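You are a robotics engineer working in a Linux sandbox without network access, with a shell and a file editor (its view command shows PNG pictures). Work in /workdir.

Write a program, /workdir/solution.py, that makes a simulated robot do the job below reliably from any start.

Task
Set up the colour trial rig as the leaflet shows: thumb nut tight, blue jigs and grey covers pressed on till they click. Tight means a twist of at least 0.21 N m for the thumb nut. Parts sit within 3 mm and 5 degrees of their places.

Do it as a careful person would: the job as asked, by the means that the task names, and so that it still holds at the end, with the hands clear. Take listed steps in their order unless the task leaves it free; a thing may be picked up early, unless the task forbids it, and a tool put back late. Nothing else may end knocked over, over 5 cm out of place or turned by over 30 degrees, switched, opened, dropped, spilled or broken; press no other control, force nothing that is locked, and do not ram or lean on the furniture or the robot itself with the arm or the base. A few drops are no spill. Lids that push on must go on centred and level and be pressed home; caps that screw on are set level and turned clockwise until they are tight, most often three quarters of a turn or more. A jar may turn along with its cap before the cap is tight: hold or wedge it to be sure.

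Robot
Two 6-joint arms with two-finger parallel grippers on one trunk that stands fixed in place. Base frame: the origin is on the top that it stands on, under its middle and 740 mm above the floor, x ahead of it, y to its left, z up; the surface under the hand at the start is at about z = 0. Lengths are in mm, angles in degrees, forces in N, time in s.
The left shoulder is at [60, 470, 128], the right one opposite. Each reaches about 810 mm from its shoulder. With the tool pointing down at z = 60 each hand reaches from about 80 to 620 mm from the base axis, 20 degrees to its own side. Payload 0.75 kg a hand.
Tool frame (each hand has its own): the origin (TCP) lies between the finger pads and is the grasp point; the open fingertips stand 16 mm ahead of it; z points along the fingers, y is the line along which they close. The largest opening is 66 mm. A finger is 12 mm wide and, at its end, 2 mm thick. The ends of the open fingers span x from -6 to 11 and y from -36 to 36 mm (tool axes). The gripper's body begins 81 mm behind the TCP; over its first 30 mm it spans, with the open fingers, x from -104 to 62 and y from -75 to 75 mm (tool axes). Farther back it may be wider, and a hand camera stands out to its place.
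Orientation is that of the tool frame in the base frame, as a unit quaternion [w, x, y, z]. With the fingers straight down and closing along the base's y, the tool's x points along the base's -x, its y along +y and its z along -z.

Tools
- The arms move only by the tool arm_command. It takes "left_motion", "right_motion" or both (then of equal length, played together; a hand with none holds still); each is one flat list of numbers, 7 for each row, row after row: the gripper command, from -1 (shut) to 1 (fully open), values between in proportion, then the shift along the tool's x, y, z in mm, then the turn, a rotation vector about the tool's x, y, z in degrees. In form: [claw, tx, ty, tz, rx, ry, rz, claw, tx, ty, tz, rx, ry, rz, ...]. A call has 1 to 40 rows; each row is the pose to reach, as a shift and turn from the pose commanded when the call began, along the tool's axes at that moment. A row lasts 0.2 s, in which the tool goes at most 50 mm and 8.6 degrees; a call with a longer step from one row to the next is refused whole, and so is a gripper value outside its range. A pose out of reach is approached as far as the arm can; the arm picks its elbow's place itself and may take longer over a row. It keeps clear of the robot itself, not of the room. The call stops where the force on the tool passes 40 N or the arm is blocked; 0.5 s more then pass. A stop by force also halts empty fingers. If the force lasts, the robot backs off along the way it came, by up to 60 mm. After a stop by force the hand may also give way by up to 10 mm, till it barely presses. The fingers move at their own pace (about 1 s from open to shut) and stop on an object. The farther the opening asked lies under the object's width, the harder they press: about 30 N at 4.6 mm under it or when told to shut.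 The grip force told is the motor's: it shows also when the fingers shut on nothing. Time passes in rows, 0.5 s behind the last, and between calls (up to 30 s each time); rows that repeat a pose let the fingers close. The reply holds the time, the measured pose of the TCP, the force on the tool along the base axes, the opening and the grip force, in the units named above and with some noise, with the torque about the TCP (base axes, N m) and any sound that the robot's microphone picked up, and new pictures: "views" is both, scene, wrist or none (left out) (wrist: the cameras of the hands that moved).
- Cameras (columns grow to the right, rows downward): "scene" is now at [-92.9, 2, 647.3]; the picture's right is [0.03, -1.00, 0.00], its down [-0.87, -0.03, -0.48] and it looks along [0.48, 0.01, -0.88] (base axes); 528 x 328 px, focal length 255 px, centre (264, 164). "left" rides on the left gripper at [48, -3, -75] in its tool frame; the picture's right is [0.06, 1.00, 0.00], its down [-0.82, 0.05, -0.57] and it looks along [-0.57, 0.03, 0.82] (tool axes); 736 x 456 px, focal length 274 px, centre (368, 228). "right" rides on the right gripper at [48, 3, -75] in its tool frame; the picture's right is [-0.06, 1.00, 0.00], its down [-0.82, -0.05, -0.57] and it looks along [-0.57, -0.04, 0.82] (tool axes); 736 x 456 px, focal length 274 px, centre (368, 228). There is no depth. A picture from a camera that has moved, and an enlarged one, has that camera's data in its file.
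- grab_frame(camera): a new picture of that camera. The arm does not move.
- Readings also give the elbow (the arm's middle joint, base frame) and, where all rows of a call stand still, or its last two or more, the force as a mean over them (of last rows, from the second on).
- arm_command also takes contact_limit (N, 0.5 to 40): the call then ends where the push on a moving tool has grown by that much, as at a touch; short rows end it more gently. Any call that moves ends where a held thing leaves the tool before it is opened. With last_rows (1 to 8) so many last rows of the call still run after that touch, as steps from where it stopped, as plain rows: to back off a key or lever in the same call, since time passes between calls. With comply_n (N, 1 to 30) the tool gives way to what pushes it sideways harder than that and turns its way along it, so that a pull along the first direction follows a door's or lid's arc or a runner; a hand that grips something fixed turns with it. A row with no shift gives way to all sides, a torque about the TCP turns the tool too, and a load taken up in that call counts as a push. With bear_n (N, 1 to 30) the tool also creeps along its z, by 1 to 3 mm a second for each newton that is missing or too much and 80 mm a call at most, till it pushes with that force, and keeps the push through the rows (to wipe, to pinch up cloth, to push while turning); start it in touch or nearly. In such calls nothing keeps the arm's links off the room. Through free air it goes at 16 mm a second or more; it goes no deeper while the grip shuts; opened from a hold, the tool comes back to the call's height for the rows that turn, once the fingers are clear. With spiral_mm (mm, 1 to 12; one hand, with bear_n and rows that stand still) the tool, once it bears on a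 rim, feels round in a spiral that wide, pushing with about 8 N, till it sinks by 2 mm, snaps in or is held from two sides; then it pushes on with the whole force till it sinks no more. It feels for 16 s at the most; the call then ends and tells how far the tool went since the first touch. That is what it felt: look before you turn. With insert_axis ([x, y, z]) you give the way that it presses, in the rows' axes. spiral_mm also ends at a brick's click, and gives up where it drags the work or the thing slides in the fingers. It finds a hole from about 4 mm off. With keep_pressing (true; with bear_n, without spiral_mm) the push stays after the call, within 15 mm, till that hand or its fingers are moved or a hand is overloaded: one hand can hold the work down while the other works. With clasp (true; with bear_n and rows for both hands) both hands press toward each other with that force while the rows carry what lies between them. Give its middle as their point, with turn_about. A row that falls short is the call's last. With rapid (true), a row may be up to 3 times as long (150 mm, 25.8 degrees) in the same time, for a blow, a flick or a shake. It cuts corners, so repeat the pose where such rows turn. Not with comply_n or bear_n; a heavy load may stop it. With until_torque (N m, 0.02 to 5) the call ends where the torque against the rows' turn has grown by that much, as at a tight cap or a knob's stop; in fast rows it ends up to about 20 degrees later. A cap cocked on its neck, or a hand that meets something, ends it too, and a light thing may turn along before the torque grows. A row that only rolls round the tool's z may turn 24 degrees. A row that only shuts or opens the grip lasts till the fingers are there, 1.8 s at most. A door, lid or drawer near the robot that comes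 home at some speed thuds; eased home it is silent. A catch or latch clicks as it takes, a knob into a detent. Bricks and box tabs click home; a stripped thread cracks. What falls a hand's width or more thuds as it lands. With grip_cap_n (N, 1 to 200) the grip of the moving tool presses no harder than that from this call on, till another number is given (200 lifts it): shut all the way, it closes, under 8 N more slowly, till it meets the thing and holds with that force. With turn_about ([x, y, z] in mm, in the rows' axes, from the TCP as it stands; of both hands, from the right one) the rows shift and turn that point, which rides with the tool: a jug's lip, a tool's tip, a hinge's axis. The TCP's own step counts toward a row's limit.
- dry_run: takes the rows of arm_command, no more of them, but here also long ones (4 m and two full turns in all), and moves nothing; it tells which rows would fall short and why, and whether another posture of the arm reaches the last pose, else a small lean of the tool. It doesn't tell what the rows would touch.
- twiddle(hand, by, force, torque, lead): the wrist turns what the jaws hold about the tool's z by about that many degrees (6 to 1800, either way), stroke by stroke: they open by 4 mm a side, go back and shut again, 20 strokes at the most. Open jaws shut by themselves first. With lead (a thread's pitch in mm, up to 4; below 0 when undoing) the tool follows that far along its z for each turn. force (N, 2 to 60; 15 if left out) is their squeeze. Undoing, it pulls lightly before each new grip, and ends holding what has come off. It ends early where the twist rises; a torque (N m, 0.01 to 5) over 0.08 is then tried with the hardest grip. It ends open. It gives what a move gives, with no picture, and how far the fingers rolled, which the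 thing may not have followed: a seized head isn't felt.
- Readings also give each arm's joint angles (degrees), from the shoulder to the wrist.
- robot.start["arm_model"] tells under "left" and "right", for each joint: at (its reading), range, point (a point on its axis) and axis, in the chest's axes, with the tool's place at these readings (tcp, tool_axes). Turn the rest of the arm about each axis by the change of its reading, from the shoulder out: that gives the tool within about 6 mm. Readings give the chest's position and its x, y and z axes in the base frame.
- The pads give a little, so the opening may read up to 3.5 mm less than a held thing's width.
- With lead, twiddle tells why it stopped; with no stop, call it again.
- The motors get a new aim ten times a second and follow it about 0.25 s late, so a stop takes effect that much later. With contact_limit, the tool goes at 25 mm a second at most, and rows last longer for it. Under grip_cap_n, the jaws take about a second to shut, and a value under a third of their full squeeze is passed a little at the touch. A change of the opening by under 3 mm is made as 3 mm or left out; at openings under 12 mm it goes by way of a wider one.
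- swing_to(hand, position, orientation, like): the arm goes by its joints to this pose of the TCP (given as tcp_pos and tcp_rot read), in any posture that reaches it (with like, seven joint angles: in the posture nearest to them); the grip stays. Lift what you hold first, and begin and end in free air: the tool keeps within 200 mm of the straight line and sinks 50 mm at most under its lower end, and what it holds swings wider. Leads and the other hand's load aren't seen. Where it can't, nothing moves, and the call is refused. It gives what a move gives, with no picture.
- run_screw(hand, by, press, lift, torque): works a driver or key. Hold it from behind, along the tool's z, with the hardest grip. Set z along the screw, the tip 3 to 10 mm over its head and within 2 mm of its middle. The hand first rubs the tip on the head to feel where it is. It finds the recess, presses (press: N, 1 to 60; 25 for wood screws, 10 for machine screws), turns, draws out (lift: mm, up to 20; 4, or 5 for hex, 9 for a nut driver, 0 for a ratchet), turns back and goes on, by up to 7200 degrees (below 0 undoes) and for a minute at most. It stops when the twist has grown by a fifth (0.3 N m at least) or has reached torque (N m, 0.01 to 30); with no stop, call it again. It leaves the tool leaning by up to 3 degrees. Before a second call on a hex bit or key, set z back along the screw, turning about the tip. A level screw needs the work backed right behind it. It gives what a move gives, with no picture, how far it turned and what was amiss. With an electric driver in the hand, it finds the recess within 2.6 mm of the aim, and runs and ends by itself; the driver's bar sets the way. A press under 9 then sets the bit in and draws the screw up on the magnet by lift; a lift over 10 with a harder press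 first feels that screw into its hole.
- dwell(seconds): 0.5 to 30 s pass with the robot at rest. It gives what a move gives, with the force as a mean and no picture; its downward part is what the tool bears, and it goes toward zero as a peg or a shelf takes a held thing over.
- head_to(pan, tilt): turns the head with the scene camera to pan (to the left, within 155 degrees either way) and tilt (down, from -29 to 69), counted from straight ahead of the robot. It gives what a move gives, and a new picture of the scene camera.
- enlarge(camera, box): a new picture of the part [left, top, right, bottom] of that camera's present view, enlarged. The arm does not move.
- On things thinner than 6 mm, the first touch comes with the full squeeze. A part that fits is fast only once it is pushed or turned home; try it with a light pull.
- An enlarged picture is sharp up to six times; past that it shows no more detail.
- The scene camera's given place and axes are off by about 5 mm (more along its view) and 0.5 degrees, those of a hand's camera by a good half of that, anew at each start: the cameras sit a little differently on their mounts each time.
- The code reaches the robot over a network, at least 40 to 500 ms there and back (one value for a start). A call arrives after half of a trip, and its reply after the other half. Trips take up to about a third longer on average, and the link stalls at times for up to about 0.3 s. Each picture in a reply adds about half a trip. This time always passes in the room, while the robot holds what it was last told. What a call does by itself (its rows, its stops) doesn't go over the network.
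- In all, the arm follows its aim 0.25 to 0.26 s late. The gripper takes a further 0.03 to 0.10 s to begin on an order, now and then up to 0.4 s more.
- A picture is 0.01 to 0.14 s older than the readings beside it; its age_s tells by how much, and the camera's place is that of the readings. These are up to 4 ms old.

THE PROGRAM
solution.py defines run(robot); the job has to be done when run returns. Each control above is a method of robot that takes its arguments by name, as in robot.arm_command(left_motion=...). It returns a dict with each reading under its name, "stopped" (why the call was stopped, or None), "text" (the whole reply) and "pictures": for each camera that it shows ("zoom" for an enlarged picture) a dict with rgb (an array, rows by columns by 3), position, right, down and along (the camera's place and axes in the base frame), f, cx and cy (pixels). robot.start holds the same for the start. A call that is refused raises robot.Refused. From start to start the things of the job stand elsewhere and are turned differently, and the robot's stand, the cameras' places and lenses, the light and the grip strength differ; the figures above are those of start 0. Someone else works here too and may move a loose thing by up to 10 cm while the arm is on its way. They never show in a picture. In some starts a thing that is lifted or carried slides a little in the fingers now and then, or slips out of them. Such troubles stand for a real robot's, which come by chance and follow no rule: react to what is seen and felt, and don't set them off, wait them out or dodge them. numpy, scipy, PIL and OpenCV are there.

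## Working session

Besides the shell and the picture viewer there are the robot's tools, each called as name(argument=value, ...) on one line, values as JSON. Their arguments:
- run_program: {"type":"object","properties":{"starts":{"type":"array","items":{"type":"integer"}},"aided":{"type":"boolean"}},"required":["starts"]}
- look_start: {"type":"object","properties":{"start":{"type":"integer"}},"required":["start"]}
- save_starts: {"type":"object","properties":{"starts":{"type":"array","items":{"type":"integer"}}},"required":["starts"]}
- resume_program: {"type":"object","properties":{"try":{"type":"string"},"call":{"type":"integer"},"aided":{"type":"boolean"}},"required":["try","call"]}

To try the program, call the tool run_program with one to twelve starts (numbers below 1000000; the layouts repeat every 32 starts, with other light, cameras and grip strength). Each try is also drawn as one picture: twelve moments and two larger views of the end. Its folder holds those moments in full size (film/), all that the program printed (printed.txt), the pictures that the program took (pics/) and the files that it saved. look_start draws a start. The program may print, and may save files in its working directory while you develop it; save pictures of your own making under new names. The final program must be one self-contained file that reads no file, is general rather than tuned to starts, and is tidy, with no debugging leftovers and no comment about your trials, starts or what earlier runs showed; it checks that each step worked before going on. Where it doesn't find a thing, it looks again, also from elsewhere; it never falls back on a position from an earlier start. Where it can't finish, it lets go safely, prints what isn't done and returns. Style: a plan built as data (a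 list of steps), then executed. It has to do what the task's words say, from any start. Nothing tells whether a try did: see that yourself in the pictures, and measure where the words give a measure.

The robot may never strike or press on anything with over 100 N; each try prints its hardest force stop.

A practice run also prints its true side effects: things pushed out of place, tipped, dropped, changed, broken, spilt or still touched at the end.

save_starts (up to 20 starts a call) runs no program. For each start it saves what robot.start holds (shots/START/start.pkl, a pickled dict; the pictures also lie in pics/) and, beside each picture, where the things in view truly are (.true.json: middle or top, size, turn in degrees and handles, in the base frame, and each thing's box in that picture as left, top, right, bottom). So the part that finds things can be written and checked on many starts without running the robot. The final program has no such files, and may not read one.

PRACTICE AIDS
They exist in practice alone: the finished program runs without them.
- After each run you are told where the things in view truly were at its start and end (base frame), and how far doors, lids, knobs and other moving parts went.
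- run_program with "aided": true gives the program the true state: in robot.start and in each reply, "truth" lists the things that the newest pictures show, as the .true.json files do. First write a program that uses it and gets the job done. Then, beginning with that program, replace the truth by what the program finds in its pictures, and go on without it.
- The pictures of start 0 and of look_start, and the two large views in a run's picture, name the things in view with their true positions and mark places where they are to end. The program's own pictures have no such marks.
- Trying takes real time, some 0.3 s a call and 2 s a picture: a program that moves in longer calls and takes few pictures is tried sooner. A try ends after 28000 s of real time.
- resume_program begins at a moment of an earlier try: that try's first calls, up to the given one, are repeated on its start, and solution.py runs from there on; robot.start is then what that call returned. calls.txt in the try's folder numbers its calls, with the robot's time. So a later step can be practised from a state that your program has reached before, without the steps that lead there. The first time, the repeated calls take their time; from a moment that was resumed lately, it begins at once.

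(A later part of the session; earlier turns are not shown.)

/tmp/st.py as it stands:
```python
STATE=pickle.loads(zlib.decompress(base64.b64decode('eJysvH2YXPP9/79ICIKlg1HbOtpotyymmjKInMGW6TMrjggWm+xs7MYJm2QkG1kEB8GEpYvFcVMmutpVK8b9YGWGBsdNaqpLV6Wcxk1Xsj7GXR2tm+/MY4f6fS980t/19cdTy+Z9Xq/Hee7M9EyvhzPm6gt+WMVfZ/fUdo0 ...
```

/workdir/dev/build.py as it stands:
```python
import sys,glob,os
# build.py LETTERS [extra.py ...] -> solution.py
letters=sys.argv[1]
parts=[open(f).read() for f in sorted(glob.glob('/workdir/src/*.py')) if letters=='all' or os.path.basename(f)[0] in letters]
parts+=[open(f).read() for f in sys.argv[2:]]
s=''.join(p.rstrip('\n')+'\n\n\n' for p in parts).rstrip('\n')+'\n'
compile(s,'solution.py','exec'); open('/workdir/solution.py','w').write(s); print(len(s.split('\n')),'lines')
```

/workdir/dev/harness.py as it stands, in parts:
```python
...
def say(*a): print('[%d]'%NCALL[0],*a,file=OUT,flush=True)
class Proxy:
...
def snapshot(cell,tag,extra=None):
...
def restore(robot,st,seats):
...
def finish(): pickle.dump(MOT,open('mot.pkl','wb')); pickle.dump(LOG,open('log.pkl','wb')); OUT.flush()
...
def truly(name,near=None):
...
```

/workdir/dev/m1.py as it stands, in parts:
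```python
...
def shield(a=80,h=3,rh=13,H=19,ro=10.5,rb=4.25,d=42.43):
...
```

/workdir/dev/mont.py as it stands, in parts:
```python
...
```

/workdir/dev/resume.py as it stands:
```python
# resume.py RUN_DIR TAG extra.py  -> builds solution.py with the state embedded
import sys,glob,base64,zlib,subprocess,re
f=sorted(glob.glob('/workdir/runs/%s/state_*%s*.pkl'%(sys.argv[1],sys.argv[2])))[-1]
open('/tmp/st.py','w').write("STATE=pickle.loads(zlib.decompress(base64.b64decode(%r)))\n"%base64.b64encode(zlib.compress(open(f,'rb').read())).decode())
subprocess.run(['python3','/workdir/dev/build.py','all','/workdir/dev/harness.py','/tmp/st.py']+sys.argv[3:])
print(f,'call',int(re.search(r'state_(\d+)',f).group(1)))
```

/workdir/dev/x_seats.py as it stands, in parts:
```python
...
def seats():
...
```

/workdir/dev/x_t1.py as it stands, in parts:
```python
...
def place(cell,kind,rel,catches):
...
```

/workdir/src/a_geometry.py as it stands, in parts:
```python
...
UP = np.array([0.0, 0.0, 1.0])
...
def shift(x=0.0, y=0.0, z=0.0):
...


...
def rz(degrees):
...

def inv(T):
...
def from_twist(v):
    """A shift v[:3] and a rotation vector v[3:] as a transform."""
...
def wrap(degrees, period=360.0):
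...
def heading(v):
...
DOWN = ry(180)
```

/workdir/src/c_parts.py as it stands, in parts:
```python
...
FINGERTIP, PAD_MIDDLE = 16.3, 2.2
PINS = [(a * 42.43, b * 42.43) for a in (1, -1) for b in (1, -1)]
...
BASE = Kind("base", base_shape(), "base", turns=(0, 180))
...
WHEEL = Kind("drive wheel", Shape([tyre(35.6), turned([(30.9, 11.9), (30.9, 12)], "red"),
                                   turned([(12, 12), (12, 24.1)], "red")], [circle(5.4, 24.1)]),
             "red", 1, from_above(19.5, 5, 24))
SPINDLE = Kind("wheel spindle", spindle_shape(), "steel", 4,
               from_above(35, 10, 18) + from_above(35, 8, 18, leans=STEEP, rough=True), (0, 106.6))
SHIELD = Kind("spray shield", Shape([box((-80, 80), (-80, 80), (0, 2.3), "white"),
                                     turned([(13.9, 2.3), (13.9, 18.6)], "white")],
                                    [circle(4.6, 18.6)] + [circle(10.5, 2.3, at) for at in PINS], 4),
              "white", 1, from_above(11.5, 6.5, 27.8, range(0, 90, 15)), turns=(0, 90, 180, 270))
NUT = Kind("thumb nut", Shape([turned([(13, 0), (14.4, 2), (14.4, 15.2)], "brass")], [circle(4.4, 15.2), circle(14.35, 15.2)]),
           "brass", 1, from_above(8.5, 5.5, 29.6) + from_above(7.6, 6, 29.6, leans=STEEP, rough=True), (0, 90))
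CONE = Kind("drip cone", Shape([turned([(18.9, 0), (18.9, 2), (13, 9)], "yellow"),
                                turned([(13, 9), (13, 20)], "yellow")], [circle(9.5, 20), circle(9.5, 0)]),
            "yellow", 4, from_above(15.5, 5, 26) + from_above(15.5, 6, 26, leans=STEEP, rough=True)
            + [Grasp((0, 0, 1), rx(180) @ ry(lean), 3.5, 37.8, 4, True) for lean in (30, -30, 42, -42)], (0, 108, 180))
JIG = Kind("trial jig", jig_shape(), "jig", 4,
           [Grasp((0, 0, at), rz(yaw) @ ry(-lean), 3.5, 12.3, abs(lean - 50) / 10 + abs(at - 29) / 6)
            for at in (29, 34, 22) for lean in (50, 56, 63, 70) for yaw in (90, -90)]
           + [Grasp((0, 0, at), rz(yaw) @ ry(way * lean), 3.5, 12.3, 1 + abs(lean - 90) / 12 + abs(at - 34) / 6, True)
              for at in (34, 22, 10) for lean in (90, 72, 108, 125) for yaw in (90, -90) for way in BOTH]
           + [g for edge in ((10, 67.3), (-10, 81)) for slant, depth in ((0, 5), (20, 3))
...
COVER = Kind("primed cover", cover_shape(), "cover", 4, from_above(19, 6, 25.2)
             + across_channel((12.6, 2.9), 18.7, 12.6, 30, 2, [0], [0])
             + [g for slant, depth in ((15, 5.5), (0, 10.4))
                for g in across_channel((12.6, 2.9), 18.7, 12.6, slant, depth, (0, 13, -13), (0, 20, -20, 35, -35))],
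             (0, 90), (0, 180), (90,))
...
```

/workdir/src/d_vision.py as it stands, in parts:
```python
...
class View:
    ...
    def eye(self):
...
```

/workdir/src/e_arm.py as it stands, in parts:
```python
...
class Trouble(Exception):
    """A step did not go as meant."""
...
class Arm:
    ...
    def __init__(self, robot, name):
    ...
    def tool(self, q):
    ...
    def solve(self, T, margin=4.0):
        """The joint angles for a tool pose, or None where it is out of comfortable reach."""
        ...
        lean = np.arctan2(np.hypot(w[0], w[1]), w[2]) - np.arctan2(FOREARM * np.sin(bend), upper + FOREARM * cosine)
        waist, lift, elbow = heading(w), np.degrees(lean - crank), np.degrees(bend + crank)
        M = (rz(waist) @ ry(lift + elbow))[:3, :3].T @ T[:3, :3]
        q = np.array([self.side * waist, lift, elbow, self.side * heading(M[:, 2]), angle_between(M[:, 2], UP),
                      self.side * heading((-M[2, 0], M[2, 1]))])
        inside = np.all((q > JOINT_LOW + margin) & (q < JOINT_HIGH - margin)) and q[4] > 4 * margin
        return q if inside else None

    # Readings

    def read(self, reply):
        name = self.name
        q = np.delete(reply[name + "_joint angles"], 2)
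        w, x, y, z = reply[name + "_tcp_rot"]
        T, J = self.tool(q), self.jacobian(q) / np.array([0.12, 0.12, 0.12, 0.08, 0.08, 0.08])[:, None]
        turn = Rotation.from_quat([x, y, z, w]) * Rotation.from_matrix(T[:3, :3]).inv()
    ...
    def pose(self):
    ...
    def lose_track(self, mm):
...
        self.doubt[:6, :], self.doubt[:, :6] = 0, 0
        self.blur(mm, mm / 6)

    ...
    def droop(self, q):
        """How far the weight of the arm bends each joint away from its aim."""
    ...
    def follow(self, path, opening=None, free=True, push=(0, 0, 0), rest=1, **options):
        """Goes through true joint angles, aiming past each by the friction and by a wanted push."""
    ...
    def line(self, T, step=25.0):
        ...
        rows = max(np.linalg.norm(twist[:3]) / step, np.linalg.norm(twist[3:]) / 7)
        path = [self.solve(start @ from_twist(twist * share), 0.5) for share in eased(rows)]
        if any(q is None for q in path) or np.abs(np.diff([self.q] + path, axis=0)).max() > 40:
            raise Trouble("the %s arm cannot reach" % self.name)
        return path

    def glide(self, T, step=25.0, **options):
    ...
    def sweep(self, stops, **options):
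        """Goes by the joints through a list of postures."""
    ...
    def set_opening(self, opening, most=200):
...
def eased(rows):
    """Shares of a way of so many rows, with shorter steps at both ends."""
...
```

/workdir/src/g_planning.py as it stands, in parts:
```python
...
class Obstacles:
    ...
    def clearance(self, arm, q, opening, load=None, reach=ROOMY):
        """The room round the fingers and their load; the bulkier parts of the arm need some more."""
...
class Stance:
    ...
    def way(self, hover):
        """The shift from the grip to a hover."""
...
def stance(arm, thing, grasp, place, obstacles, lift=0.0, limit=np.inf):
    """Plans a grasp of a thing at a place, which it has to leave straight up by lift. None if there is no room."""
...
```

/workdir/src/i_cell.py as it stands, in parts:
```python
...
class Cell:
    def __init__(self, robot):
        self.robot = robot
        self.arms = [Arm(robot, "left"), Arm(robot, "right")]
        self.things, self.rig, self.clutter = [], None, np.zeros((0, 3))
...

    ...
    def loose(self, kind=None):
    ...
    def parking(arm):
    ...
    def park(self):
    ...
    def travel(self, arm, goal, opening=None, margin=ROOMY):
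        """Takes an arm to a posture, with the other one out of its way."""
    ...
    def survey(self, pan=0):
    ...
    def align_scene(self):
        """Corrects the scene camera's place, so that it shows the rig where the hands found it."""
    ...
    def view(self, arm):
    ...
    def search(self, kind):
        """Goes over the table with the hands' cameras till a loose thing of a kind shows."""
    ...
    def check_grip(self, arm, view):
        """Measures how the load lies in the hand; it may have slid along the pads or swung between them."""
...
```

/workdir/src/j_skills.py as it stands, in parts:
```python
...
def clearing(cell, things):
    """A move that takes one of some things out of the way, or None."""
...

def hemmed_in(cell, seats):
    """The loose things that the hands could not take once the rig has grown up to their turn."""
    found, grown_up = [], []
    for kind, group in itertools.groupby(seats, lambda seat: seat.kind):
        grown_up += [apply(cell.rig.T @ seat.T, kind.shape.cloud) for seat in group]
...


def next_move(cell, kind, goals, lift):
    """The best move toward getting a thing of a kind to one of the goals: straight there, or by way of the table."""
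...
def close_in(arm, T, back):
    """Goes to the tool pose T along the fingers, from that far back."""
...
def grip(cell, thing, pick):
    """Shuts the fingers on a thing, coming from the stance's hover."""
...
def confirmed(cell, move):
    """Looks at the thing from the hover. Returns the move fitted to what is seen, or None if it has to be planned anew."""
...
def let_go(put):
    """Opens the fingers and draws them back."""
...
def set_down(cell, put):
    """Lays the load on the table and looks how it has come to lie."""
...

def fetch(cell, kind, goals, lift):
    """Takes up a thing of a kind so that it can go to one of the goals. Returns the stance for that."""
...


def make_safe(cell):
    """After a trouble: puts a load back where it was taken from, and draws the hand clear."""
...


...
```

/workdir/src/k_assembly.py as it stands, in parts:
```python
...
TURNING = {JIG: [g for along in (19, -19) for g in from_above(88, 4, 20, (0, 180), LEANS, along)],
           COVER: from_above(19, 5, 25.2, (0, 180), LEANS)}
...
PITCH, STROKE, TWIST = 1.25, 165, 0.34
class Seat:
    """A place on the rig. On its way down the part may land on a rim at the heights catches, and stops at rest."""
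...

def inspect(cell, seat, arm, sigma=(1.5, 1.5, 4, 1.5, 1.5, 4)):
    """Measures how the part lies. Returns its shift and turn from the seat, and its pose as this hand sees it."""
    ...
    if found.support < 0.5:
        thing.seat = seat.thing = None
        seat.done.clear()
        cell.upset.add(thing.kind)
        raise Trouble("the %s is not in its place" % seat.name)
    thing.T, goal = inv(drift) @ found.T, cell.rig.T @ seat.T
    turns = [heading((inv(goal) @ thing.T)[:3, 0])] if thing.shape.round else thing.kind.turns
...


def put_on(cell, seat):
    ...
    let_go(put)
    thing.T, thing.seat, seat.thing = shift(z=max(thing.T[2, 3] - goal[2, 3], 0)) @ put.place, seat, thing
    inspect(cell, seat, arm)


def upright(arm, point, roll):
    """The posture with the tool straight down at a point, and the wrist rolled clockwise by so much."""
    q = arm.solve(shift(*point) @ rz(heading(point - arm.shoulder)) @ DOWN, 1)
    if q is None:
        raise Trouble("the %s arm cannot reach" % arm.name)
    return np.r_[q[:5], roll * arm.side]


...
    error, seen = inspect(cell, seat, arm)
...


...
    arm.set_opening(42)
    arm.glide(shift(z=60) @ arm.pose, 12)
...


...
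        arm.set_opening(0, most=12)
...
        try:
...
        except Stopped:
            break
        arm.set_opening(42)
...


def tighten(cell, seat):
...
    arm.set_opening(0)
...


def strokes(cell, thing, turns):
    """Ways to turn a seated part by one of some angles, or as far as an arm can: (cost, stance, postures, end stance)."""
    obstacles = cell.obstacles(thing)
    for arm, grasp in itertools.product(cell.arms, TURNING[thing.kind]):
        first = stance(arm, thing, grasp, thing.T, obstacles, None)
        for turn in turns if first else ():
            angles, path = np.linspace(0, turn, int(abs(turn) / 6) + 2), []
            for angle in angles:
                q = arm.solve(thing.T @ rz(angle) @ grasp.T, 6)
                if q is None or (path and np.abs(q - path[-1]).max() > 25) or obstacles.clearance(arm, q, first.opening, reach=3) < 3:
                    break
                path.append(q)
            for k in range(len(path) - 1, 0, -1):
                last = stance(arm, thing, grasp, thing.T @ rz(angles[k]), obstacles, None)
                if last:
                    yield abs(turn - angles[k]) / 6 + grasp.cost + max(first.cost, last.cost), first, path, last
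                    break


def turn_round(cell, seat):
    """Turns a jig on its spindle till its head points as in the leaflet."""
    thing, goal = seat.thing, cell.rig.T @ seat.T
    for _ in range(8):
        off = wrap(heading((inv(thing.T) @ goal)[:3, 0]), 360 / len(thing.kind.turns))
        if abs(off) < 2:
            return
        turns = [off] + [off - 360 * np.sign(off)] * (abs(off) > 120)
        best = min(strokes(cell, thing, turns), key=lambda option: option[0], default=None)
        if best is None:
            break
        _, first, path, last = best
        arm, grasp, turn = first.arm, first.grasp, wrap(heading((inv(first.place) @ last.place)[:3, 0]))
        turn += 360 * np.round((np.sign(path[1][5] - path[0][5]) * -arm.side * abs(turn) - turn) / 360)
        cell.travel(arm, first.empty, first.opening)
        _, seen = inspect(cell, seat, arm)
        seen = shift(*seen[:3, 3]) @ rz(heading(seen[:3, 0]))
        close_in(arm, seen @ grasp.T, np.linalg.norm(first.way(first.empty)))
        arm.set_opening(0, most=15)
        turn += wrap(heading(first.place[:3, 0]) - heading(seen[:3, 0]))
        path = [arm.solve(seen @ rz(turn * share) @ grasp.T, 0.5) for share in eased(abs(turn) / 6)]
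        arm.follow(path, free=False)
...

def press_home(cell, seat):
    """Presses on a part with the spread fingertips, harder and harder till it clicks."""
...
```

```bash
cd /workdir && f=runs/025_start0/trace.txt; sed -n '/torque grew/,/state thumb/p' $f | cut -c1-130; sed -n '/state thumb/,$p' $f | grep -E "MOVE|INSPECT|TROUBLE|!!|centre|TEXT" | cut -c1-200;  sed -n '/MOVE.*jig/,$p' $f | cut -c1-150
```

```text
[244]    !! arm_command stopped in row 32 (left hand): the torque grew by the amount asked; the commanded pose is now the measured
[244]   l n=47 to [337.8  18.8  91.3] err [0.1 1.6 0.6] 114.8deg F [-2.  4.  0.] Mz -0.02 w 28.2 
[245]   open 42.0 -> 42.2  0N moved [ 0.1 -0.3  0. ]
[246]   l n=31 to [337.8  18.8  91.3] err [ 2.2 -3.6  6.6] 1.6deg F [ 5. -8.  0.] Mz 0.05 w 42.2 
[247]   open 0.0 -> 27.8  29N moved [-1.1 -0.3  0. ]
[248]   l n=1 to [337.8  18.8  91.3] err [ 1.  -3.6  6.7] 1.9deg F [  7. -13.   2.] Mz 0.16 w 27.8 
[249]   l n=1 to [337.8  18.8  91.3] err [ 0.8 -3.4  6.7] 2.2deg F [  8. -13.   3.] Mz 0.22 w 27.8 
[250]   l n=1 to [337.8  18.8  91.3] err [ 0.7 -3.2  6.7] 2.3deg F [ 4. -8.  0.] Mz 0.28 w 27.8 
[251]   l n=1 to [337.8  18.8  91.3] err [ 0.5 -2.9  6.6] 2.5deg F [ 2. -7.  1.] Mz 0.32 w 27.8 
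[252]   l n=1 to [337.8  18.8  91.3] err [ 0.5 -2.9  6.7] 2.8deg F [  5. -11.   2.] Mz 0.38 w 27.8 
[253]   open 42.0 -> 42.0  0N moved [-0.5  2.8 -2.1]
[254]   l n=7 to [337.7  18.6 155.8] err [-0.2  0.8  9.6] 1.0deg F [-7. 10. -4.] Mz 0.06 w 42.0 
[255]  drift [ 0.55 -0.3   0.35 -0.04 -0.33 -0.05]
[255]  refit thumb nut 0.81 n=99 (337.7 18.5 74.8 | tilt 0.3 yaw -0.4) moved [ 0.  -0.6  1.3]
[255] INSPECT thumb nut [-0.1 -0.3  0.9  0.3  0.  -0. ]
[255] [{'centre': [338.0, 20.0, 82.0], 'size': [30.0, 29.0, 15.0], 'yaw': 106.0, 'tilt': 0, 'foot_top_z': [74.0, 89.0]}]
[255] == state thumb nut cpu 7
[255] MOVE 1.4s drip cone [183.  88.  10.] left final cost 0.4 grasp 0 open 40 40 [ 72.  13. 100.   0.  67.  -3.] [51. 35. 51.  0. 94.  6.]
[276] INSPECT far left cone [ 0.1 -0.6 -0.6 -0.2  0.1 -0. ]
[276] [{'centre': [381.0, 61.0, 68.0], 'size': [38.0, 36.0, 20.0], 'yaw': -20.0, 'tilt': 0, 'foot_top_z': [58.0, 78.0]}]
[276] MOVE 1.4s drip cone [159. -61.  10.] left final cost 0.0 grasp 0 open 40 40 [79. 41. 54.  0. 85.  4.] [60. 23. 71.  0. 86. -1.]
[300] INSPECT near left cone [-0.2  0.  -0.2 -0.1  0.3  0. ]
[300] [{'centre': [295.0, 62.0, 68.0], 'size': [38.0, 36.0, 20.0], 'yaw': 35.0, 'tilt': 0, 'foot_top_z': [58.0, 78.0]}]
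[300] MOVE 1.4s drip cone [ 347. -211.   10.] right final cost 0.9 grasp 2 open 40 40 [ 41.   3. 115.   1.  52.  -4.] [54. 33. 56.  1. 82. -6.]
[322] INSPECT far right cone [ 0.   0.1 -0.  -0.3  0.   0. ]
[322] [{'centre': [381.0, -23.0, 68.0], 'size': [38.0, 36.0, 20.0], 'yaw': 180.0, 'tilt': 0, 'foot_top_z': [58.0, 78.0]}]
[322] MOVE 0.5s drip cone [467. -66.  10.] right final cost 1.0 grasp 2 open 40 40 [47. 39. 59. -5. 74. 33.] [62. 22. 73. -0. 75.  3.]
[344] INSPECT near right cone [ 1.   0.6  0.  -0.1  0.   0. ]
[344] [{'centre': [297.0, -22.0, 68.0], 'size': [38.0, 36.0, 20.0], 'yaw': -9.0, 'tilt': 0, 'foot_top_z': [58.0, 78.0]}]
[344] MOVE 1.0s trial jig [ 507. -449.    9.] right final cost 3.6 grasp 1 open 26.3 26.3 [ 12.  51.  49. -20. 113. -33.] [ 49.  28.  76.  46.  44. -65.]
[363] INSPECT far left jig [ -0.   -0.4   0.5   0.5  -0.4 -89.9]
[363] [{'centre': [381.0, 62.0, 131.0], 'size': [66.0, 20.0, 100.0], 'yaw': -180.0, 'tilt': 0, 'foot_top_z': [81.0, 181.0]}]
[344] MOVE 1.0s trial jig [ 507. -449.    9.] right final cost 3.6 grasp 1 open 26.3 26.3 [ 12.  51.  49. -20. 113. -33.] [ 49.  28.  76.  46.  44. -6
[345]   r n=20 to [ 525.5 -431.8   64.1] err [ 1.7  1.9 -0. ] 0.3deg F [ 1. -0.  3.] Mz -0.02 w 26.0 
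[346]  stock 1.0s jig 0.91 [ 425 -464    8] t87 d3.4; jig 0.79 [ 510 -450    8] t87 d3.2
[347]   r n=3 to [ 522.9 -438.    54.5] err [1.1 0.5 2.1] 0.4deg F [14.  2. -2.] Mz -0.06 w 26.0 
[348]   r n=6 to [ 507.8 -452.1   27.5] err [0.1 0.4 2.2] 0.3deg F [ 7.  2. -2.] Mz 0.04 w 26.0 
[349]   r n=6 to [ 501.6 -457.9   16.3] err [-0.3  0.6 -0.5] 0.2deg F [11.  2. -3.] Mz -0.05 w 26.0 
[350]   open 0.0 -> 10.8  30N moved [-0.4  0.1  0.5]
[351]  grip 0.98 n=65 change [-0.7  0.2  1.1 -0.8  0.1  0.5]
[352]   r n=4 to [ 500.8 -457.3   31.4] err [ 0.6  0.3 -0.3] 0.2deg F [ 1.  0. -5.] Mz 0.00 w 10.8 
[353]   r n=25 to [380.5  52.8 164.2] err [-0.6 -1.7  0.2] 0.7deg F [ 5.  5. -1.] Mz 0.16 w 10.8 
[354]  grip 0.99 n=68 change [ 1.6 -0.   2.1  0.2  1.1 -0.1]
[354]  drift [-0.24 -0.61  0.62  0.06  0.05  0.01]
[355]   r n=3 to [380.4  50.2 159.6] err [ 0.1  0.3 -3.4] 0.4deg F [ 7.  8. -1.] Mz 0.13 w 10.8 
[356]  grip 0.98 n=68 change [ 0.   0.   0.1  0.  -0.2  0. ]
[356]  drift [-0.13 -0.42  0.73  0.05  0.04  0.03]
[357]   r n=3 to [380.5  50.4 159.7] err [ 0.1  0.5 -1.6] 0.2deg F [ 1.  2. -4.] Mz -0.10 w 10.8 
[358]   r n=1 to [380.5  50.4 155.7] err [-0.   0.3  0.7] 0.2deg F [0. 1. 2.] Mz -0.02 w 10.8 
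[359]   r n=6 to [380.5  50.4 144.7] err [0.2 0.  0.2] 0.2deg F [-0. -1.  1.] Mz 0.11 w 10.8 
[360]   r n=7 to [380.5  50.4 124.7] err [-1.1 -0.   0.9] 0.3deg F [1. 0. 3.] Mz 0.14 w 10.8 
[361]   open 26.3 -> 26.8  0N moved [ 1.  -0.4 -1.7]
[362]   r n=8 to [380.2   4.  162.6] err [ 0.1  0.4 -0.8] 0.2deg F [ 6.  7. -1.] Mz -0.12 w 26.8 
[363]  drift [ 0.09 -0.79  0.22  0.3   0.12  0.01]
[363]  refit trial jig 0.94 n=111 (380.2 60.0 81.1 | tilt 0.4 yaw 179.8) moved [-0.1 -1.  -2.9]
[363] INSPECT far left jig [ -0.   -0.4   0.5   0.5  -0.4 -89.9]
[363] [{'centre': [381.0, 62.0, 131.0], 'size': [66.0, 20.0, 100.0], 'yaw': -180.0, 'tilt': 0, 'foot_top_z': [81.0, 181.0]}]
[363] == state far left jig cpu 20
```

```bash
cd /workdir && python3 - <<'E'
s=open('/workdir/src/e_arm.py').read()
s=s.replace('''        """The robot has changed its command by itself, to about where the tool is."""
        self.command = self.tool(self.joints)
''','''        """The robot has changed its command by itself, to about one that holds the tool where it is."""
        self.command = self.tool(self.joints - self.droop(self.q) + self.sag)
''')
open('/workdir/src/e_arm.py','w').write(s)
s=open('/workdir/src/k_assembly.py').read()
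a=s.index('def tighten'); b=s.index('def strokes')
s=s[:a]+'''def over_nut(cell, seat):
    """Brings the open fingers round the nut, with the wrist wound back. Returns the arm and its TCP's place."""
    point = (cell.rig.T @ seat.T)[:3, 3] + (FINGERTIP + 1.5) * UP
    arm = min(cell.arms, key=lambda a: np.linalg.norm(point - a.shoulder))
    cell.travel(arm, upright(arm, point + 65 * UP, -STROKE), 42)
    error, seen = inspect(cell, seat, arm)
    height = float(np.clip(error[2], 0, seat.rest + 2))
    point = np.r_[seen[:2, 3], point[2] + height]
    close_in(arm, arm.tool(upright(arm, point, -STROKE)), 65 - height)
    return arm, point


def off_nut(cell, seat, arm):
    """Lets the nut go. Returns how high it stands over its seat."""
    arm.set_opening(42)
    arm.glide(shift(z=60) @ arm.pose, 12)
    return inspect(cell, seat, arm)[0][2]


def run_down(cell, seat):
    """Turns the nut with a light grip, stroke by stroke, till it meets the shield."""
    arm, point = over_nut(cell, seat)
    lowest = (cell.rig.T @ seat.T)[2, 3] + FINGERTIP + 1.5
    for _ in range(10):
        arm.set_opening(0, most=12)
        point[2] = max(point[2] - PITCH * STROKE / 180, lowest)
        try:
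            arm.sweep([upright(arm, point, STROKE)], free=False, until_torque=0.12)
        except Stopped:
            break
        arm.set_opening(42)
        arm.sweep([upright(arm, point, -STROKE)])
    seat.thing.T = shift(z=point[2] - lowest) @ cell.rig.T @ seat.T
    if off_nut(cell, seat, arm) > 2.5:
        raise Trouble("the thumb nut is not down")


def tighten(cell, seat):
    """Twists the nut with a firm grip, a little at a time, till the wrist feels that it is tight."""
    arm, point = over_nut(cell, seat)
    arm.set_opening(0)
    for roll in np.arange(2 - STROKE, 0, 2):
        arm.follow([upright(arm, point, roll)], free=False)
        twist = -arm.moment @ arm.pose[:3, 2]
        if twist >= TWIST:
            break
    if off_nut(cell, seat, arm) > 2.5 or twist < TWIST:
        seat.done.discard(run_down)
        raise Trouble("the thumb nut is not tight")


'''+s[b:]
open('/workdir/src/k_assembly.py','w').write(s)
E
cat > dev/x_t4.py <<'E'
def run(robot):
    robot=Proxy(robot); S=seats()
    try:
        cell=restore(robot,STATE,S); s=S[11]
        turn_round(cell,s); say(truly('jig',s.thing.middle)); snapshot(cell,'turned')
        press_home(cell,s); say(truly('jig',s.thing.middle)); snapshot(cell,'pressed')
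    except Exception as e: traceback.print_exc(file=sys.stdout)
    finish()
E
python3 dev/resume.py 025_start0 far_left_jig dev/x_seats.py dev/x_t4.py; tail -2 runs/025_start0/calls.txt
```

```text
2123 lines
/workdir/runs/025_start0/state_0363_far_left_jig.pkl call 363
362 803.3 s arm_command
363 803.5 s grab_frame
```

resume_program(try="025_start0", call=363, aided=true)

```text
start 0: the program ran to its end; ended at 818 s after 3 calls; force stops 0; side effects: none; picture: runs/026_start0/film.png
truly, at the start (base frame, mm): drive wheel middle [228.0, 205.0, 12.0], turned -20.0 degrees; spray shield middle [435.0, 223.0, 10.0], turned -2.0 degrees; wheel spindle middle [300.0, 390.0, 41.0], turned 118.0 degrees; drip cone middle [469.0, -65.0, 10.0], turned -49.0 degrees; wheel spindle middle [138.0, 262.0, 41.0], turned -170.0 degrees; drip cone middle [160.0, -61.0, 10.0], turned 20.0 degrees; wheel spindle middle [109.0, 98.0, 41.0], turned -74.0 degrees; drip cone middle [350.0, -211.0, 10.0], turned 166.0 degrees; wheel spindle middle [614.0, 316.0, 41.0], turned 70.0 degrees; drip cone middle [183.0, 88.0, 10.0], turned -50.0 degrees; thumb nut middle [212.0, 21.0, 8.0], turned 163.0 degrees; trial jig middle [504.0, 87.0, 8.0], turned -43.0 degrees; primed cover middle [259.0, -108.0, 12.0], turned -170.0 degrees; trial jig middle [513.0, -449.0, 8.0], turned 133.0 degrees; primed cover middle [308.0, -461.0, 12.0], turned 0.0 degrees; trial jig middle [109.0, -179.0, 8.0], turned 68.0 degrees
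truly, at the end (base frame, mm): spray shield middle [338.0, 20.0, 65.0], turned 0.0 degrees; wheel spindle middle [381.0, 62.0, 71.0], turned 90.0 degrees; drip cone middle [296.0, -22.0, 68.0], turned -4.0 degrees; wheel spindle middle [296.0, -22.0, 71.0], turned -155.0 degrees; drip cone middle [295.0, 63.0, 68.0], turned 44.0 degrees; wheel spindle middle [296.0, 62.0, 71.0], turned -59.0 degrees; drip cone middle [381.0, -23.0, 68.0], turned 180.0 degrees; wheel spindle middle [381.0, -23.0, 71.0], turned 24.0 degrees; drip cone middle [381.0, 62.0, 68.0], turned -19.0 degrees; thumb nut middle [338.0, 20.0, 82.0], turned 106.0 degrees; trial jig middle [504.0, 87.0, 8.0], turned -43.0 degrees; primed cover middle [259.0, -108.0, 12.0], turned -170.0 degrees; trial jig middle [298.0, 251.0, 10.0], turned -87.0 degrees; primed cover middle [308.0, -461.0, 12.0], turned 0.0 degrees; trial jig middle [109.0, -179.0, 8.0], turned 68.0 degrees; primed cover middle [164.0, -255.0, 12.0], turned -175.0 degrees
Traceback (most recent call last):
  File "solution.py", line 2119, in run
    turn_round(cell,s); say(truly('jig',s.thing.middle)); snapshot(cell,'turned')
    ~~~~~~~~~~^^^^^^^^
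  File "solution.py", line 1968, in turn_round
    _, seen = inspect(cell, seat, arm)
              ~~~~~~~^^^^^^^^^^^^^^^^^
  File "solution.py", line 2034, in <lambda>
    if name in globals(): f=globals()[name]; globals()[name]=lambda *a,**k:h(f,*a,**k)
                                                                           ~^^^^^^^^^^
  File "solution.py", line 2080, in _
    r=f(cell,seat,*a,**k); say('INSPECT',seat.name,r[0].round(1)); return r
  File "solution.py", line 1854, in inspect
    raise Trouble("the %s is not in its place" % seat.name)
<run_path>.Trouble: the far left jig is not in its place
```

```bash
cd /workdir && cut -c1-170 runs/026_start0/trace.txt
```

```text
[364]   r n=24 to [ 200. -520.  300.] err [ 1.1 -1.2 -2.5] 0.4deg F [ 3. -1.  3.] Mz 0.02 w 26.5 
[365]   l n=23 to [363.7  62.9 241.1] err [-0.7 -0.4 -0.4] 0.4deg F [-8. 10. -7.] Mz 0.03 w 34.0 
[366]  drift [ 0.06 -0.89  1.01 -0.17 -0.11 -0.12]
[366]  refit trial jig 0.34 n=118 (379.9 60.3 81.2 | tilt 0.7 yaw -176.9) moved [-0.7 -1.2  0.5]
```

View /workdir/runs/026_start0/film.png

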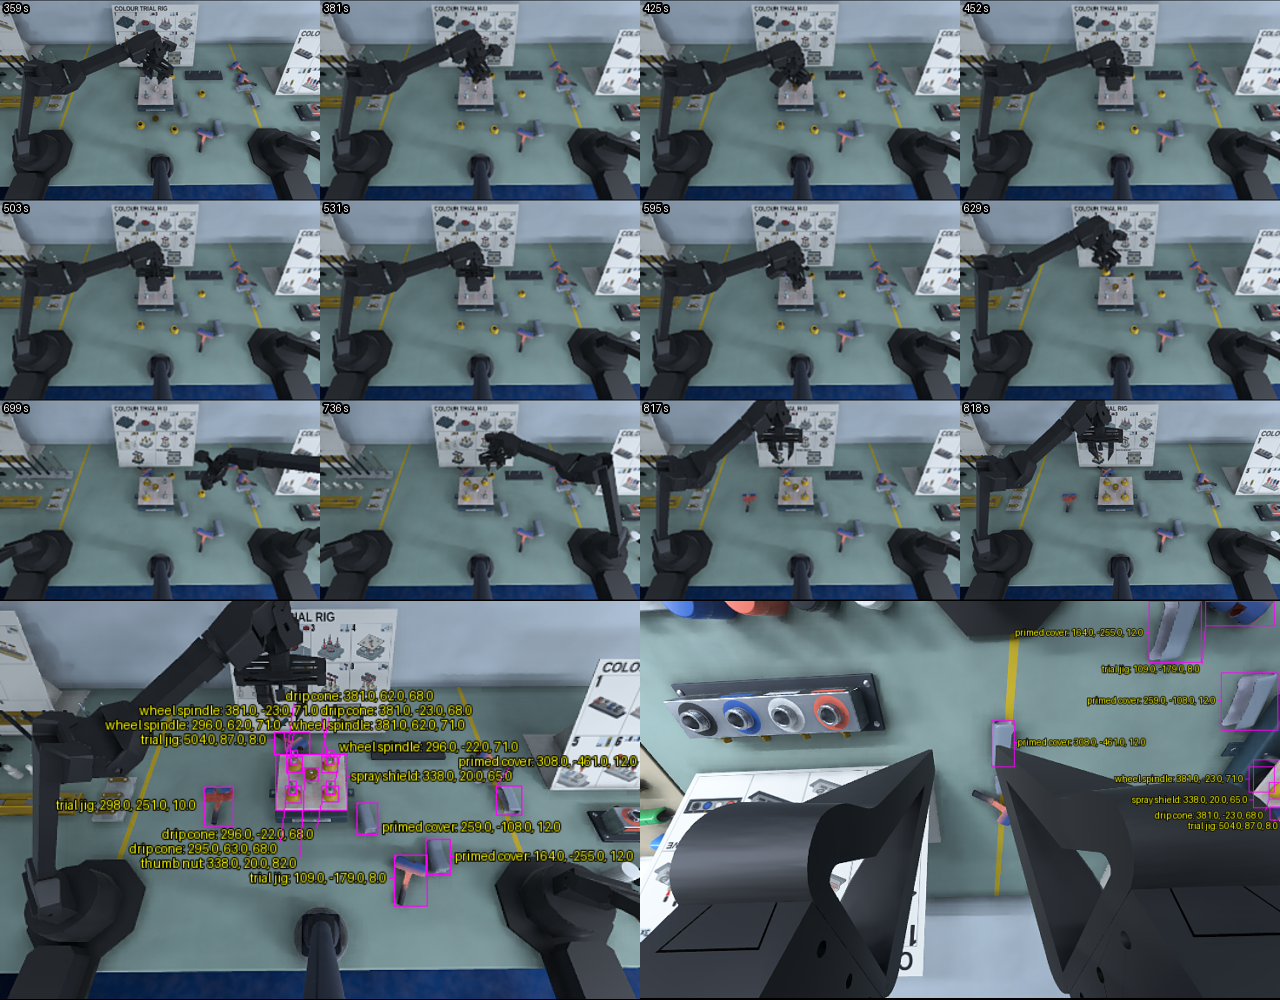

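```bash
cd /workdir && ls runs/026_start0 runs/026_start0/film; cat runs/026_start0/calls.txt | tail -5; diff <(head -363 runs/026_start0/calls.txt) <(head -363 runs/025_start0/calls.txt) | head
```

```text
runs/026_start0:
calls.txt
film
film.png
log.pkl
mot.pkl
pics
printed.txt
solution.py
trace.txt
v_0366_refit.jpg

runs/026_start0/film:
00_359s.png
01_381s.png
02_425s.png
03_452s.png
04_503s.png
05_531s.png
06_595s.png
07_629s.png
08_699s.png
09_736s.png
10_817s.png
11_818s.png
362 803.3 s arm_command
363 803.5 s grab_frame
364 811.6 s arm_command
365 817.2 s arm_command
366 817.4 s grab_frame
```

```bash
cd /workdir && ls runs/026_start0/pics | tail -8; ls runs/025_start0/pics | tail -4; python3 dev/mont.py $(ls runs/025_start0/pics/*.png | tail -1) $(ls runs/026_start0/pics/*.png | tail -3) -o /tmp/m1.png -c 2 -s 0.7
```

```text
412_right.json
412_right.png
416_left.json
416_left.png
404_right.json
404_right.png
411_right.json
411_right.png
```

View /tmp/m1.png

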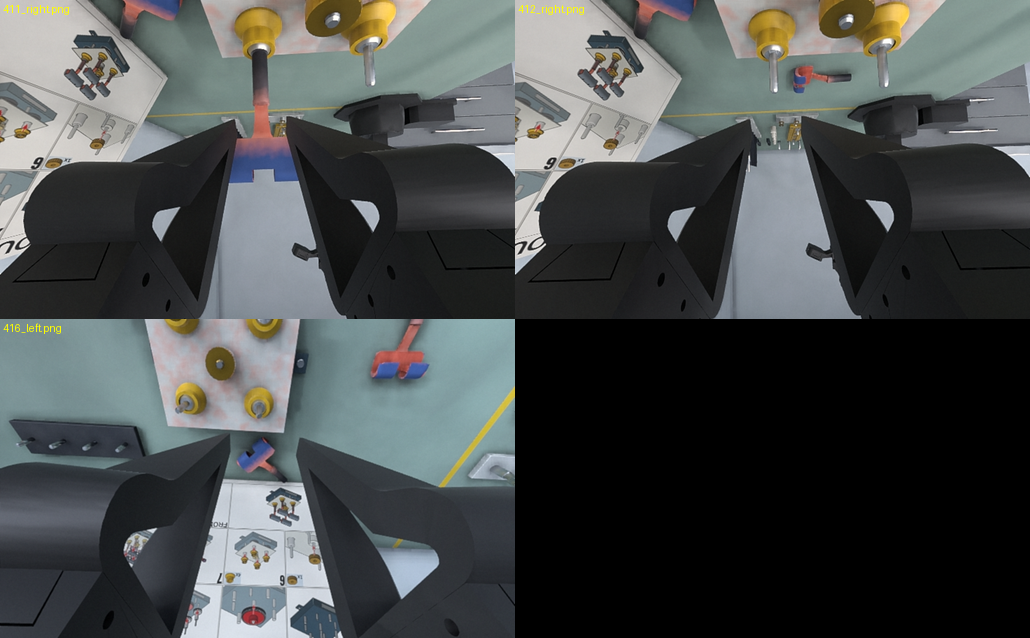

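```bash
cd /workdir && python3 - <<'E'
s=open('/workdir/src/k_assembly.py').read()
a=s.index('def strokes'); b=s.index('def press_home')
s=s[:a]+'''def strokes(cell, thing, turns):
    """Ways to turn a seated part by one of some angles, or as far as an arm can: (cost, angle, first and last stance)."""
    obstacles = cell.obstacles(thing)
    for arm, grasp in itertools.product(cell.arms, TURNING[thing.kind]):
        first = stance(arm, thing, grasp, thing.T, obstacles, None)
        for turn in turns if first else ():
            angles, last = [], arm.solve(thing.T @ grasp.T)
            for angle in np.linspace(0, turn, int(abs(turn) / 6) + 2)[1:]:
                q = arm.solve(thing.T @ rz(angle) @ grasp.T, 6)
                if q is None or np.abs(q - last).max() > 25 or obstacles.clearance(arm, q, first.opening, reach=3) < 3:
                    break
                angles, last = [angle] + angles, q
            for angle in angles:
                end = stance(arm, thing, grasp, thing.T @ rz(angle), obstacles, None)
                if end:
                    yield abs(turn - angle) / 6 + grasp.cost + max(first.cost, end.cost), angle, first, end
                    break


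def levelled(T):
    return shift(*T[:3, 3]) @ rz(heading(T[:3, 0]))


def turn_round(cell, seat):
    """Turns a jig on its spindle till its head points as in the leaflet."""
    thing, goal = seat.thing, cell.rig.T @ seat.T
    for _ in range(8):
        off = wrap(heading((inv(thing.T) @ goal)[:3, 0]), 360 / len(thing.kind.turns))
        if abs(off) < 2:
            return
        turns = [off] + [off - 360 * np.sign(off)] * int(abs(off) > 120)
        best = min(strokes(cell, thing, turns), key=lambda option: option[0], default=None)
        if best is None:
            break
        _, turn, first, end = best
        arm, grasp = first.arm, first.grasp
        cell.travel(arm, first.empty, first.opening)
        seen = levelled(inspect(cell, seat, arm)[1])
        turn += wrap(heading(first.place[:3, 0]) - heading(thing.T[:3, 0]))
        close_in(arm, seen @ grasp.T, np.linalg.norm(first.way(first.empty)))
        arm.set_opening(0, most=15)
        arm.follow([arm.posture(seen @ rz(turn * share) @ grasp.T) for share in eased(abs(turn) / 6)], free=False)
        thing.T = thing.T @ rz(turn)
        let_go(end)
        inspect(cell, seat, arm)
    raise Trouble("the %s is turned wrongly" % seat.name)


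'''+s[b:]
s=s.replace('''    _, seen = inspect(cell, seat, arm)
    T = shift(*seen[:3, 3]) @ rz(heading(seen[:3, 0])) @ pad.grasp.T
''','''    T = levelled(inspect(cell, seat, arm)[1]) @ pad.grasp.T
''')
s=s.replace('''    q = arm.solve(shift(*point) @ rz(heading(point - arm.shoulder)) @ DOWN, 1)
    if q is None:
        raise Trouble("the %s arm cannot reach" % arm.name)
    return np.r_[q[:5], roll * arm.side]''','''    return np.r_[arm.posture(shift(*point) @ rz(heading(point - arm.shoulder)) @ DOWN)[:5], roll * arm.side]''')
s=s.replace('''        thing.seat = seat.thing = None
        seat.done.clear()
        cell.upset.add(thing.kind)
        raise Trouble("the %s is not in its place" % seat.name)
''','''        cell.upset.add(thing.kind)
        raise unseated(seat)
''')
s=s.replace('''def inspect(''','''def unseated(seat):
    """Counts a part as loose again, and its steps as undone."""
    seat.thing.seat = seat.thing = None
    seat.done.clear()
    return Trouble("the %s is not in its place" % seat.name)


def inspect(''')
s=s.replace("    seat.thing.seat = seat.thing = None\n","    seat.thing.seat, seat.thing = None, None\n")
s=s.replace('''put.place, seat, thing
    inspect(cell, seat, arm)
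''','''put.place, seat, thing
    error, _ = inspect(cell, seat, arm)
    if np.hypot(*error[:2]) > 2.6 or error[2] > seat.rest + 2.5 or np.hypot(*error[3:5]) > 4:
        raise unseated(seat)
    if not seat.rest:
        thing.T = put.place
''')
open('/workdir/src/k_assembly.py','w').write(s)
s=open('/workdir/src/e_arm.py').read()
s=s.replace('''    # Readings
''','''    def posture(self, T):
        q = self.solve(T, 0.5)
        if q is None:
            raise Trouble("the %s arm cannot reach" % self.name)
        return q

    # Readings
''')
s=s.replace('''        path = [self.solve(start @ from_twist(twist * share), 0.5) for share in eased(rows)]
        if any(q is None for q in path) or np.abs(np.diff([self.q] + path, axis=0)).max() > 40:
            raise Trouble("the %s arm cannot reach" % self.name)''','''        path = [self.posture(start @ from_twist(twist * share)) for share in eased(rows)]
        if np.abs(np.diff([self.q] + path, axis=0)).max() > 40:
            raise Trouble("the %s wrist cannot follow" % self.name)''')
open('/workdir/src/e_arm.py','w').write(s)
s=open('/workdir/src/i_cell.py').read()
s=s.replace('''    def __init__(self, robot):
        self.robot = robot
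''','''    def __init__(self, robot, seats):
        self.robot, self.seats = robot, seats
''')
open('/workdir/src/i_cell.py','w').write(s)
s=open('/workdir/src/j_skills.py').read()
s=s.replace("def hemmed_in(cell, seats):","def hemmed_in(cell):").replace("itertools.groupby(seats,","itertools.groupby(cell.seats,")
open('/workdir/src/j_skills.py','w').write(s)
E
cat > src/l_plan.py <<'E'
# --------------------------------------------------------------------------
# The plan
# --------------------------------------------------------------------------

CORNERS = dict(zip(("far left", "far right", "near left", "near right"), PINS))
ATTEMPTS = 6
Step = collections.namedtuple("Step", "title action seat")


def find_rig(cell, _):
    """Folds the arms away and looks over the table, from other angles too if the base does not show."""
    for arm in cell.arms:
        arm.sweep([cell.parking(arm)])
    for pan in (0, -20, 20):
        cell.survey(pan)
        if cell.rig:
            return
    raise Trouble("the base is not to be seen")


def calibrate(cell, _):
    for arm in reversed(cell.arms):
        if not arm.calibrated:
            cell.calibrate(arm)
    if not all(arm.calibrated for arm in cell.arms):
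        raise Trouble("the hands' cameras do not find the base")
    cell.park()
    cell.align_scene()


def make_room(cell, _):
    """Moves aside the parts that the growing rig would shut in."""
    for _ in range(6):
        move = clearing(cell, hemmed_in(cell))
        if move is None:
            return
        carry_out(cell, move)


def stand_clear(cell, _):
    cell.park()


def make_seats():
    def four(name, kind, height, catches, rest=0.0, hosts=(None,) * 4):
        return [Seat("%s %s" % (corner, name), kind, shift(*at, height) @ rz(-90), catches, rest, host)
                for (corner, at), host in zip(CORNERS.items(), hosts)]

    jigs = four("jig", JIG, 81, (30,), 3)
    return [Seat("drive wheel", WHEEL, shift(z=30), (62, 25)), *four("spindle", SPINDLE, 30, (22,)),
            Seat("spray shield", SHIELD, shift(z=55), (56, 37, 26)), Seat("thumb nut", NUT, shift(z=74), (18,), 7.5),
            *four("cone", CONE, 57.3, (54, 23)), *jigs, *four("cover", COVER, 152, (29,), 3, jigs)]


def make_plan(seats):
    base = Seat("base", BASE, np.eye(4), ())
    fastening = {NUT: [("run down", run_down), ("tighten", tighten)],
                 JIG: [("turn", turn_round), ("press home", press_home)],
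                 COVER: [("press home", press_home), ("turn", turn_round)]}
    plan = [Step("find the base", find_rig, base), Step("calibrate the hands", calibrate, base),
            Step("make room round the base", make_room, base)]
    plan += [Step("%s the %s" % (verb, seat.name), action, seat)
             for seat in seats for verb, action in [("put on", put_on)] + fastening.get(seat.kind, [])]
    return plan + [Step("take the hands clear", stand_clear, base)]


def recover(cell):
    """Brings the hands to safety after a trouble, and looks at the table anew."""
    for _ in range(3):
        try:
            make_safe(cell)
            cell.survey()
            return
        except (Trouble, cell.robot.Refused) as trouble:
            print("While recovering:", trouble)


def run(robot):
    seats = make_seats()
    cell, plan, failures = Cell(robot, seats), make_plan(seats), collections.Counter()
    while True:
        undone = [step for step in plan if step.action not in step.seat.done]
        if not undone or failures[undone[0]] == ATTEMPTS:
            break
        step = undone[0]
        try:
            step.action(cell, step.seat)
            step.seat.done.add(step.action)
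        except (Trouble, robot.Refused) as trouble:
            print("Could not %s: %s." % (step.title, trouble))
            failures[step] += 1
            recover(cell)
    print("Not done: %s." % "; ".join(step.title for step in undone) if undone else "The rig is set up.")
E
python3 - <<'E'
s=open('/workdir/src/j_skills.py').read()
a=s.index('def fetch'); b=s.index('def make_safe')
s=s[:a]+'''def carry_out(cell, move):
    """Takes a thing up, and puts it down again unless the move is final. Returns whether it was where it was expected."""
    move = confirmed(cell, move)
    if move is None:
        return False
    thing, pick, arm = move.thing, move.pick, move.pick.arm
    thing.failures[arm, pick.grasp] += 1
    grip(cell, thing, pick)
    cell.check_grip(arm, cell.view(arm))
    arm.glide(shift(*pick.way(pick.loaded)) @ arm.pose, 12)
    if not move.final:
        set_down(cell, move.put)
        thing.failures.clear()
    return True


def fetch(cell, kind, goals, lift):
    """Takes up a thing of a kind so that it can go to one of the goals. Returns the stance for that."""
    for _ in range(12):
        if not cell.loose(kind):
            cell.upset.add(kind)
            cell.survey()
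            cell.search(kind)
        if not cell.loose(kind):
            raise Trouble("no %s is to be seen" % kind.name)
        move = next_move(cell, kind, goals, lift)
        if carry_out(cell, move) and move.final:
            return move.put
    raise Trouble("no %s could be taken up" % kind.name)


'''+s[b:]
open('/workdir/src/j_skills.py','w').write(s)
s=open('/workdir/dev/harness.py').read()
s+='''
def wrap_step(name):
    f=globals()[name]
    def g(cell,seat):
        say('STEP',name,seat.name,'cpu %.0f'%(time.process_time()-T00))
        try: f(cell,seat)
        except Exception as e: say('TROUBLE',e,'@',[(x.name,x.lineno) for x in traceback.extract_tb(e.__traceback__) if x.name not in('_','<lambda>','g')][-4:]); raise
        if seat.thing: say('  TRUE',[(t['centre'],t['yaw'],t['tilt'],t['foot_top_z']) for t in truly(seat.kind.name,seat.thing.middle) if np.linalg.norm(t['centre']-seat.thing.middle)<25])
    globals()[name]=g
for n in 'find_rig calibrate make_room put_on run_down tighten turn_round press_home check_rig stand_clear'.split():
    if n in globals(): wrap_step(n)
run0=run
def run(robot):
    try: run0(Proxy(robot))
    except Exception: traceback.print_exc(file=sys.stdout)
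    finish()
'''
open('/workdir/dev/harness.py','w').write(s)
E
cat > dev/tr.sh <<'E'
#!/bin/bash
# tr.sh RUN [from-pattern] : short trace
sed -n "/${2:-STEP}/,\$p" /workdir/runs/$1/trace.txt | grep -E "${3:-STEP|MOVE|INSPECT|TROUBLE|!!|TRUE|TEXT}" | cut -c1-${4:-170}
E
chmod +x dev/tr.sh; python3 dev/build.py all dev/harness.py
```

```text
2232 lines
```

```bash
cd /workdir && sed -i 's/("far left", "far right", "near left", "near right")/("far left", "near left", "far right", "near right")/' src/l_plan.py && sed -i 's/^PINS = .*/PINS = [(a * 42.43, b * 42.43) for b in (1, -1) for a in (1, -1)]/' src/c_parts.py && python3 dev/build.py all dev/harness.py
```

```text
2232 lines
```

run_program(starts=[0], aided=true)

```text
start 0: the program ran to its end; ended at 1263 s after 664 calls; force stops 6, the hardest at 51 N; side effects: none; picture: runs/027_start0/film.png
truly, at the start (base frame, mm): drive wheel middle [228.0, 205.0, 12.0], turned -20.0 degrees; spray shield middle [435.0, 223.0, 10.0], turned -2.0 degrees; wheel spindle middle [300.0, 390.0, 41.0], turned 118.0 degrees; drip cone middle [469.0, -65.0, 10.0], turned -49.0 degrees; wheel spindle middle [138.0, 262.0, 41.0], turned -170.0 degrees; drip cone middle [160.0, -61.0, 10.0], turned 20.0 degrees; wheel spindle middle [109.0, 98.0, 41.0], turned -74.0 degrees; drip cone middle [350.0, -211.0, 10.0], turned 166.0 degrees; wheel spindle middle [614.0, 316.0, 41.0], turned 70.0 degrees; drip cone middle [183.0, 88.0, 10.0], turned -50.0 degrees; thumb nut middle [212.0, 21.0, 8.0], turned 163.0 degrees; trial jig middle [504.0, 87.0, 8.0], turned -43.0 degrees; primed cover middle [259.0, -108.0, 12.0], turned -170.0 degrees; trial jig middle [513.0, -449.0, 8.0], turned 133.0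 degrees; primed cover middle [308.0, -461.0, 12.0], turned 0.0 degrees; trial jig middle [109.0, -179.0, 8.0], turned 68.0 degrees
truly, at the end (base frame, mm): spray shield middle [338.0, 20.0, 65.0], turned 0.0 degrees; wheel spindle middle [296.0, -22.0, 71.0], turned 74.0 degrees; drip cone middle [296.0, -23.0, 68.0], turned -4.0 degrees; wheel spindle middle [296.0, 62.0, 71.0], turned -156.0 degrees; drip cone middle [296.0, 62.0, 68.0], turned 35.0 degrees; wheel spindle middle [380.0, 62.0, 71.0], turned -45.0 degrees; drip cone middle [381.0, -23.0, 68.0], turned -180.0 degrees; wheel spindle middle [380.0, -23.0, 71.0], turned 24.0 degrees; drip cone middle [380.0, 62.0, 68.0], turned -19.0 degrees; thumb nut middle [338.0, 20.0, 82.0], turned -59.0 degrees; trial jig middle [380.0, 62.0, 130.0], turned -88.0 degrees; primed cover middle [259.0, -108.0, 12.0], turned -170.0 degrees; trial jig middle [513.0, -449.0, 8.0], turned 133.0 degrees; primed cover middle [308.0, -461.0, 12.0], turned 0.0 degrees; trial jig middle [109.0, -179.0, 8.0], turned 68.0 degrees; primed cover middle [164.0, -255.0, 12.0], turned -175.0 degrees
Could not put on the spray shield: the spray shield is not in its place.
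Could not press home the far left jig: the left arm stopped: stopped in row 3 (left hand): the force on the tool passed its limit at 47 N (the readings are from after the stop); the commanded pose is now the measured one.
Could not press home the far left jig: the left arm stopped: stopped in row 3 (left hand): the force on the tool passed its limit at 45 N (the readings are from after the stop); the commanded pose is now the measured one.
Could not press home the far left jig: the left arm stopped: stopped in row 5 (left hand): the force on the tool passed its limit at 43 N (the readings are from after the stop); the commanded pose is now the measured one.
Could not press home the far left jig: the left arm stopped: stopped in row 3 (left hand): the force on the tool passed its limit at 51 N (the readings are from after the stop); the commanded pose is now the measured one.
Could not press home the far left jig: the left arm stopped: stopped in row 3 (left hand): the force on the tool passed its limit at 44 N (the readings are from after the stop); the commanded pose is now the measured one.
Could not press home the far left jig: the left arm stopped: stopped in row 3 (left hand): the force on the tool passed its limit at 42 N (the readings are from after the stop); the commanded pose is now the measured one.
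Not done: press home the far left jig; put on the near left jig; turn the near left jig; press home the near left jig; put on the far right jig; turn the far right jig; press home the far right jig; put on the near right jig; turn the near right jig; press home the near right jig; put on the far left cover; press home the far left cover; turn the far left cover; put on the near left cover; press home the near left cover; turn the near left cover; put on the far right cover; press home the far right cover; turn the far right cover; put on the near right cover; press home the near right cover; turn the near right cover; take the hands clear.
```

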